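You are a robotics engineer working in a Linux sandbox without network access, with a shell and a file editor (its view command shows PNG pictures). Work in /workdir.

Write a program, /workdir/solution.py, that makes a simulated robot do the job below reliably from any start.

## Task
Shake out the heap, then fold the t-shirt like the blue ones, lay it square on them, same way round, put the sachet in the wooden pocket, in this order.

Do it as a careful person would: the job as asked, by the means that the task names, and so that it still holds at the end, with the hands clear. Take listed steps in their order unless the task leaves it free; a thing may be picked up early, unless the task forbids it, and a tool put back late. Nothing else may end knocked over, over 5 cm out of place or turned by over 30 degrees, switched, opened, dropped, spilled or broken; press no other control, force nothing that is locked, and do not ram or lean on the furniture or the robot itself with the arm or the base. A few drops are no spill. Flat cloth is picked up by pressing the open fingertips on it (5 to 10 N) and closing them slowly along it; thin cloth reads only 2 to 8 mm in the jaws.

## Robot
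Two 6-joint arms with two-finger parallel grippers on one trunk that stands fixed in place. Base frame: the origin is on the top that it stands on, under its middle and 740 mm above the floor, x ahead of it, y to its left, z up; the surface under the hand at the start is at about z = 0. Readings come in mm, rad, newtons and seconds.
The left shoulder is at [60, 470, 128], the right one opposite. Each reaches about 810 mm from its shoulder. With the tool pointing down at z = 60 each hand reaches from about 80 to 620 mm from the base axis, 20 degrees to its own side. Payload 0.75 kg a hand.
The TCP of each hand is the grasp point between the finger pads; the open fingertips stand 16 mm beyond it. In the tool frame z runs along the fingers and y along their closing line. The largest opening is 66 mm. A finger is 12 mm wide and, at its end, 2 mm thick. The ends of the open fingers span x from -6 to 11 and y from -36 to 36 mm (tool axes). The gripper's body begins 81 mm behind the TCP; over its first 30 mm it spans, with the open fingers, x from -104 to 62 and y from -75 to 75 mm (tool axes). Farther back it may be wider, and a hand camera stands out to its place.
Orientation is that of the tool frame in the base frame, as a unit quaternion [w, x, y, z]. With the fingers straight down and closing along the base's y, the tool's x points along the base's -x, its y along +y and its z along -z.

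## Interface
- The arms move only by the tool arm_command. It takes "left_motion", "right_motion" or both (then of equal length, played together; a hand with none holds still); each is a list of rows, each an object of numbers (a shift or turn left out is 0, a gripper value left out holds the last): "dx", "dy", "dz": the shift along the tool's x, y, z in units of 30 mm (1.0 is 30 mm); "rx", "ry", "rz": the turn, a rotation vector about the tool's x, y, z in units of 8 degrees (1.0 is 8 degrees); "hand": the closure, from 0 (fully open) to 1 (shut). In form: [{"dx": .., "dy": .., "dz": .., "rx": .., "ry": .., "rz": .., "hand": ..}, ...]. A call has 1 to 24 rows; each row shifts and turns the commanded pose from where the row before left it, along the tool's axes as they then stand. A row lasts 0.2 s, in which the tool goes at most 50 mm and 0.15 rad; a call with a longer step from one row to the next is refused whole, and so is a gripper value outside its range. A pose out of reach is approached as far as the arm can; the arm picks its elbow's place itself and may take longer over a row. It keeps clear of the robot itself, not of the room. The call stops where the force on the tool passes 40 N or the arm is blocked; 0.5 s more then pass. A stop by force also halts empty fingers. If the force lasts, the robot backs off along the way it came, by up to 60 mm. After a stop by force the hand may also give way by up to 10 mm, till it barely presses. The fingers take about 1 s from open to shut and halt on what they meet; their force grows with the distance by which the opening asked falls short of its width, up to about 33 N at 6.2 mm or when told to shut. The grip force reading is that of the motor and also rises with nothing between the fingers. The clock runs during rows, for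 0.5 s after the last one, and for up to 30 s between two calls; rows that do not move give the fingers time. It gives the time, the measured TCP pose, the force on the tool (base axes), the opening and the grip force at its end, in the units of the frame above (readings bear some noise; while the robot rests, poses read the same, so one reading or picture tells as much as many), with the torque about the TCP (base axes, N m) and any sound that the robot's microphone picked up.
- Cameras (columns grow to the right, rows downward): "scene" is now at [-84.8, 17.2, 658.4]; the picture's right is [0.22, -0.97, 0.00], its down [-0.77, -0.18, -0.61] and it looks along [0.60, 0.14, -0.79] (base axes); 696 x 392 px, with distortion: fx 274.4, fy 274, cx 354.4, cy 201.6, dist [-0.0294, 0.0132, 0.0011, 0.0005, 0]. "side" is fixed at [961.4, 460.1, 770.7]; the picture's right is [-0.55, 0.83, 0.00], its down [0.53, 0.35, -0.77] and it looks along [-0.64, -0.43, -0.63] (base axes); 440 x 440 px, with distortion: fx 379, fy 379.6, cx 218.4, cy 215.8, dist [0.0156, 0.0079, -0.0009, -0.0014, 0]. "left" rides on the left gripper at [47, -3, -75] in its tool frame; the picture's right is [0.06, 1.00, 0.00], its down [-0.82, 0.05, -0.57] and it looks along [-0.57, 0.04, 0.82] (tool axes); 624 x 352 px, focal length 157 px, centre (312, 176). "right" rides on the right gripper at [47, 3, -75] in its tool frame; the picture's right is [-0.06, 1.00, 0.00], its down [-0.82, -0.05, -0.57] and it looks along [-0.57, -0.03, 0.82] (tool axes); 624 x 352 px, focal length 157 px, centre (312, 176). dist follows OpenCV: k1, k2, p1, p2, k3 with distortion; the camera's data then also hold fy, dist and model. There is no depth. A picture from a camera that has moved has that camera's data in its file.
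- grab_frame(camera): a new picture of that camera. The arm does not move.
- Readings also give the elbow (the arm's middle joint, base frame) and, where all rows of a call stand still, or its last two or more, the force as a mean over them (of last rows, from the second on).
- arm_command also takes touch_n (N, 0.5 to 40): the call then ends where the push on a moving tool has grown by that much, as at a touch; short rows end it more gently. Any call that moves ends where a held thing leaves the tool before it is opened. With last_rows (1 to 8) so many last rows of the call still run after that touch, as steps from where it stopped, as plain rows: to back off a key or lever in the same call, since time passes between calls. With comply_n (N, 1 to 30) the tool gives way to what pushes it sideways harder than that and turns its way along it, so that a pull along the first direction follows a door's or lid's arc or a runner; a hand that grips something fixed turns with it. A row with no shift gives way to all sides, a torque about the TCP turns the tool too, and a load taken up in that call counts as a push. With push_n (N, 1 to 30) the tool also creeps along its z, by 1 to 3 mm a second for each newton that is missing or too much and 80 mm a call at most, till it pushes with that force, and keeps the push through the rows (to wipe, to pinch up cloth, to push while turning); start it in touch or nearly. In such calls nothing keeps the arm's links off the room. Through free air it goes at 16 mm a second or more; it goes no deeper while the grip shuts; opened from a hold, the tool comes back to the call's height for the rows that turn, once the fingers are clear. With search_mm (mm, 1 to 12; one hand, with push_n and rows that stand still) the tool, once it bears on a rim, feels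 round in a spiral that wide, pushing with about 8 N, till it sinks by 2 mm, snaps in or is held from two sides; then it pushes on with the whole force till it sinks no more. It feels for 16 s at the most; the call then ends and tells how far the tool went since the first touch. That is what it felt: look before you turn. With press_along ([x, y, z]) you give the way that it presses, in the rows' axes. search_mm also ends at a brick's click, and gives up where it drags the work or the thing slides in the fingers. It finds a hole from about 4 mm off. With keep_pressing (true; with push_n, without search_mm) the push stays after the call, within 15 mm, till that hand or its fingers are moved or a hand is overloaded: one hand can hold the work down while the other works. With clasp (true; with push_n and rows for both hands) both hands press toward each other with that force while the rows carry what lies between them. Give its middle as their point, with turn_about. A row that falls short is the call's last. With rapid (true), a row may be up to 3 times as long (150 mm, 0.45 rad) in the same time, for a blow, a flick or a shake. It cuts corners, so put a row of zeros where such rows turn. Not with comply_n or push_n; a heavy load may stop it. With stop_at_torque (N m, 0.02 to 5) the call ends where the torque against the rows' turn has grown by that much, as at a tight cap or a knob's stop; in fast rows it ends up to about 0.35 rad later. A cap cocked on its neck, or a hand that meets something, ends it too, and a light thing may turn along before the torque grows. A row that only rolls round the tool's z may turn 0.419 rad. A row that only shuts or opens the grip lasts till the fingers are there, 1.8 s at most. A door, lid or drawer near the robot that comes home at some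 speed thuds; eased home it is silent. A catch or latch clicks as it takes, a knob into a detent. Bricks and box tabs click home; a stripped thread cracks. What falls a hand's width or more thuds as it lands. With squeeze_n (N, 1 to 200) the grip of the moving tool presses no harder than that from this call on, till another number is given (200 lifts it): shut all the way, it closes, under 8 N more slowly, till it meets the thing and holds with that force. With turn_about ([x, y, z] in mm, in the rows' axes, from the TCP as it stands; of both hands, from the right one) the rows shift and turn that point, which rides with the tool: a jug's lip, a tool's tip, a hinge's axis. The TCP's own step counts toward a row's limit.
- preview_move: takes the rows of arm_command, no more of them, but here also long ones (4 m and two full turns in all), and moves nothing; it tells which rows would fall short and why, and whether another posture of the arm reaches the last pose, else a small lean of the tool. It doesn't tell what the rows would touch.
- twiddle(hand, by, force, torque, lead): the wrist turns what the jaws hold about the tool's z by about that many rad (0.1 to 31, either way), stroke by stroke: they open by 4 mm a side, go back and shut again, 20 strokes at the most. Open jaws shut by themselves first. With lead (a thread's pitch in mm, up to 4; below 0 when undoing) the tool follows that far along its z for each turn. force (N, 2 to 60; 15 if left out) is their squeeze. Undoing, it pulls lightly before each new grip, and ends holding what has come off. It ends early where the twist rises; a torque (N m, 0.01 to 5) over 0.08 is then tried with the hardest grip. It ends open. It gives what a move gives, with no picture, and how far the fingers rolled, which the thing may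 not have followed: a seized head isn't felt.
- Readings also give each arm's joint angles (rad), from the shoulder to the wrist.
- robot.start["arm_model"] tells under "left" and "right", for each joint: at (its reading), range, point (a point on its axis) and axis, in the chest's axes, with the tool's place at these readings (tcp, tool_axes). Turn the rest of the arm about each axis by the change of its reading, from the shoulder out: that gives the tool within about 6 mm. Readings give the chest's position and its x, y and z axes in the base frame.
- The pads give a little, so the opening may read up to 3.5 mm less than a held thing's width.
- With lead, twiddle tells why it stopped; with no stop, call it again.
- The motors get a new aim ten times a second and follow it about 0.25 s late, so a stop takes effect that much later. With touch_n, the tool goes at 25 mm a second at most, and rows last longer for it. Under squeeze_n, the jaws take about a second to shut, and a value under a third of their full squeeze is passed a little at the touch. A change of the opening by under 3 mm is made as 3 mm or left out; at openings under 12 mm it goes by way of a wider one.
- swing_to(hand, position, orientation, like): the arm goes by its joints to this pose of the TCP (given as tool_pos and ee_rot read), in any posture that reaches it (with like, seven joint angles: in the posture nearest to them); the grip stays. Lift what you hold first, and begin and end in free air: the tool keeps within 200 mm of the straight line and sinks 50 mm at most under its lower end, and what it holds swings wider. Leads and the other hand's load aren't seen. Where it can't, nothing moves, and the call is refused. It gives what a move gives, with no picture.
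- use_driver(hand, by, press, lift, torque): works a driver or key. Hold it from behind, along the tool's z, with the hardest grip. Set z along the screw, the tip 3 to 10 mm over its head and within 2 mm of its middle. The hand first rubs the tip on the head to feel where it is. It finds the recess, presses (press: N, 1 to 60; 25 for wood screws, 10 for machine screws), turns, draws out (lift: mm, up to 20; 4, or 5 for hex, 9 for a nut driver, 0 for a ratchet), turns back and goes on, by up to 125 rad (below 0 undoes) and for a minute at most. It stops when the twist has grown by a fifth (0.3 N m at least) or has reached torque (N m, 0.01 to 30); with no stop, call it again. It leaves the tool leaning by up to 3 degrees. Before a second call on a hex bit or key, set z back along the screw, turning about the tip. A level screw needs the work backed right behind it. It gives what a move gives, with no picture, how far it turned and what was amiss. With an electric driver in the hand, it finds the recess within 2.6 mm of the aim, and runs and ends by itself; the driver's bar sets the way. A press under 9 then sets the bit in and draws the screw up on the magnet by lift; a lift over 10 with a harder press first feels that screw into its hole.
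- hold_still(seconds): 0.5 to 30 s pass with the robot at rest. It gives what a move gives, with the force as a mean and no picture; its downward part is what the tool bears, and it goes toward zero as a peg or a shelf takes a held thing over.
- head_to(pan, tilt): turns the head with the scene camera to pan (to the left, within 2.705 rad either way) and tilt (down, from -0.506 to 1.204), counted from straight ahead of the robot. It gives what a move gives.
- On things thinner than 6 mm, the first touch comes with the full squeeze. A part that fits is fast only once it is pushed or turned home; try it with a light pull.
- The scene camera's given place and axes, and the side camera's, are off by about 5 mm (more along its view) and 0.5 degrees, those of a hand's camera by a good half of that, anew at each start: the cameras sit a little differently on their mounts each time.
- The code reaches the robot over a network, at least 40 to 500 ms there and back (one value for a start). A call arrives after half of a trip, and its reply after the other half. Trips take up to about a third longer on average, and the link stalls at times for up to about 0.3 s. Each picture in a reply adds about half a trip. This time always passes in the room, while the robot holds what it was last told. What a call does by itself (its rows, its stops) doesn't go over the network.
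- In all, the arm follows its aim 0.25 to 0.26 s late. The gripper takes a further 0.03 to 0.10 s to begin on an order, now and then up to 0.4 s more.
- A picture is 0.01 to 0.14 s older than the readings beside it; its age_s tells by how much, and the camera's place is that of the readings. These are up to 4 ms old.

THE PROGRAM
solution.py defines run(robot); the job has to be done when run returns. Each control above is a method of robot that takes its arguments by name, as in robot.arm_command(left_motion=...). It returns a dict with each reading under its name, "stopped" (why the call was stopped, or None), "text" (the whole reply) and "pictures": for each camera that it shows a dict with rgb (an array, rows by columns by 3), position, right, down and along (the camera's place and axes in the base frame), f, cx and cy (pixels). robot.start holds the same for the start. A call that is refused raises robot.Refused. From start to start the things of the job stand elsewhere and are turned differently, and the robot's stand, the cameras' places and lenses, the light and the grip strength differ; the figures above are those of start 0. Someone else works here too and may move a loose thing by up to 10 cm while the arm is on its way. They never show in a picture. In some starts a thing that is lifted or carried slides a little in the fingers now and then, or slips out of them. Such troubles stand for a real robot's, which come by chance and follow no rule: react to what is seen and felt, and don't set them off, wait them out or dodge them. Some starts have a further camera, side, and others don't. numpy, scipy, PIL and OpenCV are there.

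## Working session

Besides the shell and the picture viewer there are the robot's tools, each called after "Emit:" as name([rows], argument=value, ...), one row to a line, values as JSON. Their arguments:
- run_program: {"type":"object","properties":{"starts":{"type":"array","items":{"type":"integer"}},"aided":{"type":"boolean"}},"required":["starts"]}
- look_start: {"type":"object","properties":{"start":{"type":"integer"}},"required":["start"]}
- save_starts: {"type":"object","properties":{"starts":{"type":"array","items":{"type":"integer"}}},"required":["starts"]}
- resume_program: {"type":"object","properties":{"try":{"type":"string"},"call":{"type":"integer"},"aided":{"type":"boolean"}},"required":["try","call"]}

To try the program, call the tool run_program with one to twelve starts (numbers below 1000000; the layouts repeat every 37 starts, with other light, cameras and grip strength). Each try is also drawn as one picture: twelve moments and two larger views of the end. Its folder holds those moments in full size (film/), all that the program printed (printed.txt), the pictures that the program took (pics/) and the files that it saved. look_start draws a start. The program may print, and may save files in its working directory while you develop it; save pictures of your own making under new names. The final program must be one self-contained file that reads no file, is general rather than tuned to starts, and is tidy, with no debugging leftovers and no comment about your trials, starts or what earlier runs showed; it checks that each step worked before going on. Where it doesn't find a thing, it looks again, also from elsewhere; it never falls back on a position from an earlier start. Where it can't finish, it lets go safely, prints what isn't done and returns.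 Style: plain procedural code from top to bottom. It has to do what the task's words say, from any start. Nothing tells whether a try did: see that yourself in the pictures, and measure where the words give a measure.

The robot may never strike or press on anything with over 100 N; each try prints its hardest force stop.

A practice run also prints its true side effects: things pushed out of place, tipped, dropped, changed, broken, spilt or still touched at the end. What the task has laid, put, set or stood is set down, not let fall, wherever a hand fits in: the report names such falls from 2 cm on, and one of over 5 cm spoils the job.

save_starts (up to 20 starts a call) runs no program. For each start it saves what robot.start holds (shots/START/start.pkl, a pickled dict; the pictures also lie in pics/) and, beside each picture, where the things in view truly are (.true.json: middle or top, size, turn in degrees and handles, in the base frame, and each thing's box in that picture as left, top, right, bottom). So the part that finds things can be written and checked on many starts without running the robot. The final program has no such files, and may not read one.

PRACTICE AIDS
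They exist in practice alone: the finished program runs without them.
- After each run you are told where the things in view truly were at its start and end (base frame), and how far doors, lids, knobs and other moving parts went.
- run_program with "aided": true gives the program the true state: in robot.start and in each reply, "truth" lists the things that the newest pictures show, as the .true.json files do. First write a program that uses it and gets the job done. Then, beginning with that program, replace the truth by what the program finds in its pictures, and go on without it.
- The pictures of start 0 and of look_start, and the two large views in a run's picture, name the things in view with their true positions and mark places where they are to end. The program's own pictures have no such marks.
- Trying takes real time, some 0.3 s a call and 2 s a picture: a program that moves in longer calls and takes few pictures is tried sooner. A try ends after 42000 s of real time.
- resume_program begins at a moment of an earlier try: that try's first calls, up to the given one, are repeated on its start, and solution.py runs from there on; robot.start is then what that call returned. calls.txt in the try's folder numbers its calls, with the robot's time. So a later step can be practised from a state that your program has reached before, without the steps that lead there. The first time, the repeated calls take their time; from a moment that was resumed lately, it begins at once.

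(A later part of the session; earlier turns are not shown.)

```bash
cd /workdir; uptime; echo; ls -ld --time-style=full-iso solution.py src/*.py src_040 src_040/* ; echo; ls -ldt --time-style=full-iso runs/* | head -14; echo; ls -lt --time-style=full-iso dev view | head -12; echo; cmp solution.py src_040/solution_final.py && echo "solution.py = the build run in batch 040"; for r in runs/040_*; do echo "$r: $(tr '\n' ' ' < $r/printed.txt | cut -c1-200)"; done
```

```text
 21:22:29 up 1 day,  6:14,  0 users,  load average: 0.00, 0.01, 0.00

-rw-r--r-- 1 agent agent 70780 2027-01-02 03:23:19.685434576 +0000 solution.py
-rw-r--r-- 1 agent agent 14073 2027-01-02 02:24:44.979852744 +0000 src/a_head.py
-rw-r--r-- 1 agent agent 21358 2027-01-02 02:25:31.353539703 +0000 src/b_vision.py
-rw-r--r-- 1 agent agent 39467 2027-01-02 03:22:33.887547989 +0000 src/c_steps.py
-rw-r--r-- 1 agent agent   878 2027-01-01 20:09:32.052375785 +0000 src/x_exp.py
-rw-r--r-- 1 agent agent  1922 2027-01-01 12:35:26.024649556 +0000 src/x_short.py
-rw-r--r-- 1 agent agent  3517 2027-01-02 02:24:44.988497401 +0000 src/z_dev.py
-rw-r--r-- 1 agent agent    23 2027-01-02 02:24:44.988497401 +0000 src/z_var.py
drwxr-xr-x 2 agent agent  4096 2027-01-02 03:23:30.614772193 +0000 src_040
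-rw-r--r-- 1 agent agent 14073 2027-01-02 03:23:30.614744513 +0000 src_040/a_head.py
-rw-r--r-- 1 agent agent 21358 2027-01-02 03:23:30.611472841 +0000 src_040/b_vision.py
-rw-r--r-- 1 agent agent 39467 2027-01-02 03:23:30.614772193 +0000 src_040/c_steps.py
-rw-r--r-- 1 agent agent 70780 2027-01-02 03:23:30.620625637 +0000 src_040/solution_final.py
-rw-r--r-- 1 agent agent   878 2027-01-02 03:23:30.612033231 +0000 src_040/x_exp.py
-rw-r--r-- 1 agent agent  1922 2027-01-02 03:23:30.614623043 +0000 src_040/x_short.py
-rw-r--r-- 1 agent agent  3517 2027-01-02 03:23:30.611457371 +0000 src_040/z_dev.py
-rw-r--r-- 1 agent agent    23 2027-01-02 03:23:30.611403741 +0000 src_040/z_var.py

drwxr-xr-x 4 agent agent 4096 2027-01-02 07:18:26.603153155 +0000 runs/040_start186
drwxr-xr-x 4 agent agent 4096 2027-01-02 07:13:36.687140927 +0000 runs/040_start180
drwxr-xr-x 4 agent agent 4096 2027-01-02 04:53:03.758785240 +0000 runs/040_start190
drwxr-xr-x 4 agent agent 4096 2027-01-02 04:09:39.986675417 +0000 runs/040_start187
drwxr-xr-x 4 agent agent 4096 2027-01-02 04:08:32.338672564 +0000 runs/040_start182
drwxr-xr-x 4 agent agent 4096 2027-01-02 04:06:15.278666783 +0000 runs/040_start184
drwxr-xr-x 4 agent agent 4096 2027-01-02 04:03:59.686661064 +0000 runs/040_start188
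drwxr-xr-x 4 agent agent 4096 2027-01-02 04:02:38.114657624 +0000 runs/040_start189
drwxr-xr-x 4 agent agent 4096 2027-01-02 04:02:09.898656433 +0000 runs/040_start183
drwxr-xr-x 4 agent agent 4096 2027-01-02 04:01:53.766655753 +0000 runs/040_start181
drwxr-xr-x 4 agent agent 4096 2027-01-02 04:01:43.646655326 +0000 runs/040_start179
drwxr-xr-x 4 agent agent 4096 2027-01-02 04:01:42.238655267 +0000 runs/040_start185
drwxr-xr-x 4 agent agent 4096 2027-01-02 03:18:55.078546988 +0000 runs/039_start168
drwxr-xr-x 4 agent agent 4096 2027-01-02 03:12:04.126529655 +0000 runs/039_start175

dev:
total 544
-rw-r--r-- 1 agent agent  1797 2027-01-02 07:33:58.407192457 +0000 att5.py
-rw-r--r-- 1 agent agent  1105 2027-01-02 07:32:43.219189286 +0000 att4.py
-rw-r--r-- 1 agent agent  1121 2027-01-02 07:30:44.103184262 +0000 att3.py
-rw-r--r-- 1 agent agent  1285 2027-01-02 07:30:19.947183243 +0000 att2.py
-rw-r--r-- 1 agent agent  3622 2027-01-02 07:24:57.171169629 +0000 att.py
-rw-r--r-- 1 agent agent  1019 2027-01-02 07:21:37.271161197 +0000 all.py
-rw-r--r-- 1 agent agent   979 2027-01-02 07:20:43.489189031 +0000 s182.py
-rw-r--r-- 1 agent agent   448 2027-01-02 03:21:33.868971180 +0000 sw.py
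-rw-r--r-- 1 agent agent   944 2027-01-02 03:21:14.682552877 +0000 tc.py
-rw-r--r-- 1 agent agent  1383 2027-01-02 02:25:31.361006389 +0000 slv.py

solution.py = the build run in batch 040
runs/040_start179: 
runs/040_start180: 
runs/040_start181: 
runs/040_start182: 
runs/040_start183: 
runs/040_start184: 
runs/040_start185: 
runs/040_start186: Not done: the t-shirt is on the pile, but its edges are not square with it. 
runs/040_start187: 
runs/040_start188: 
runs/040_start189: 
runs/040_start190: 
```

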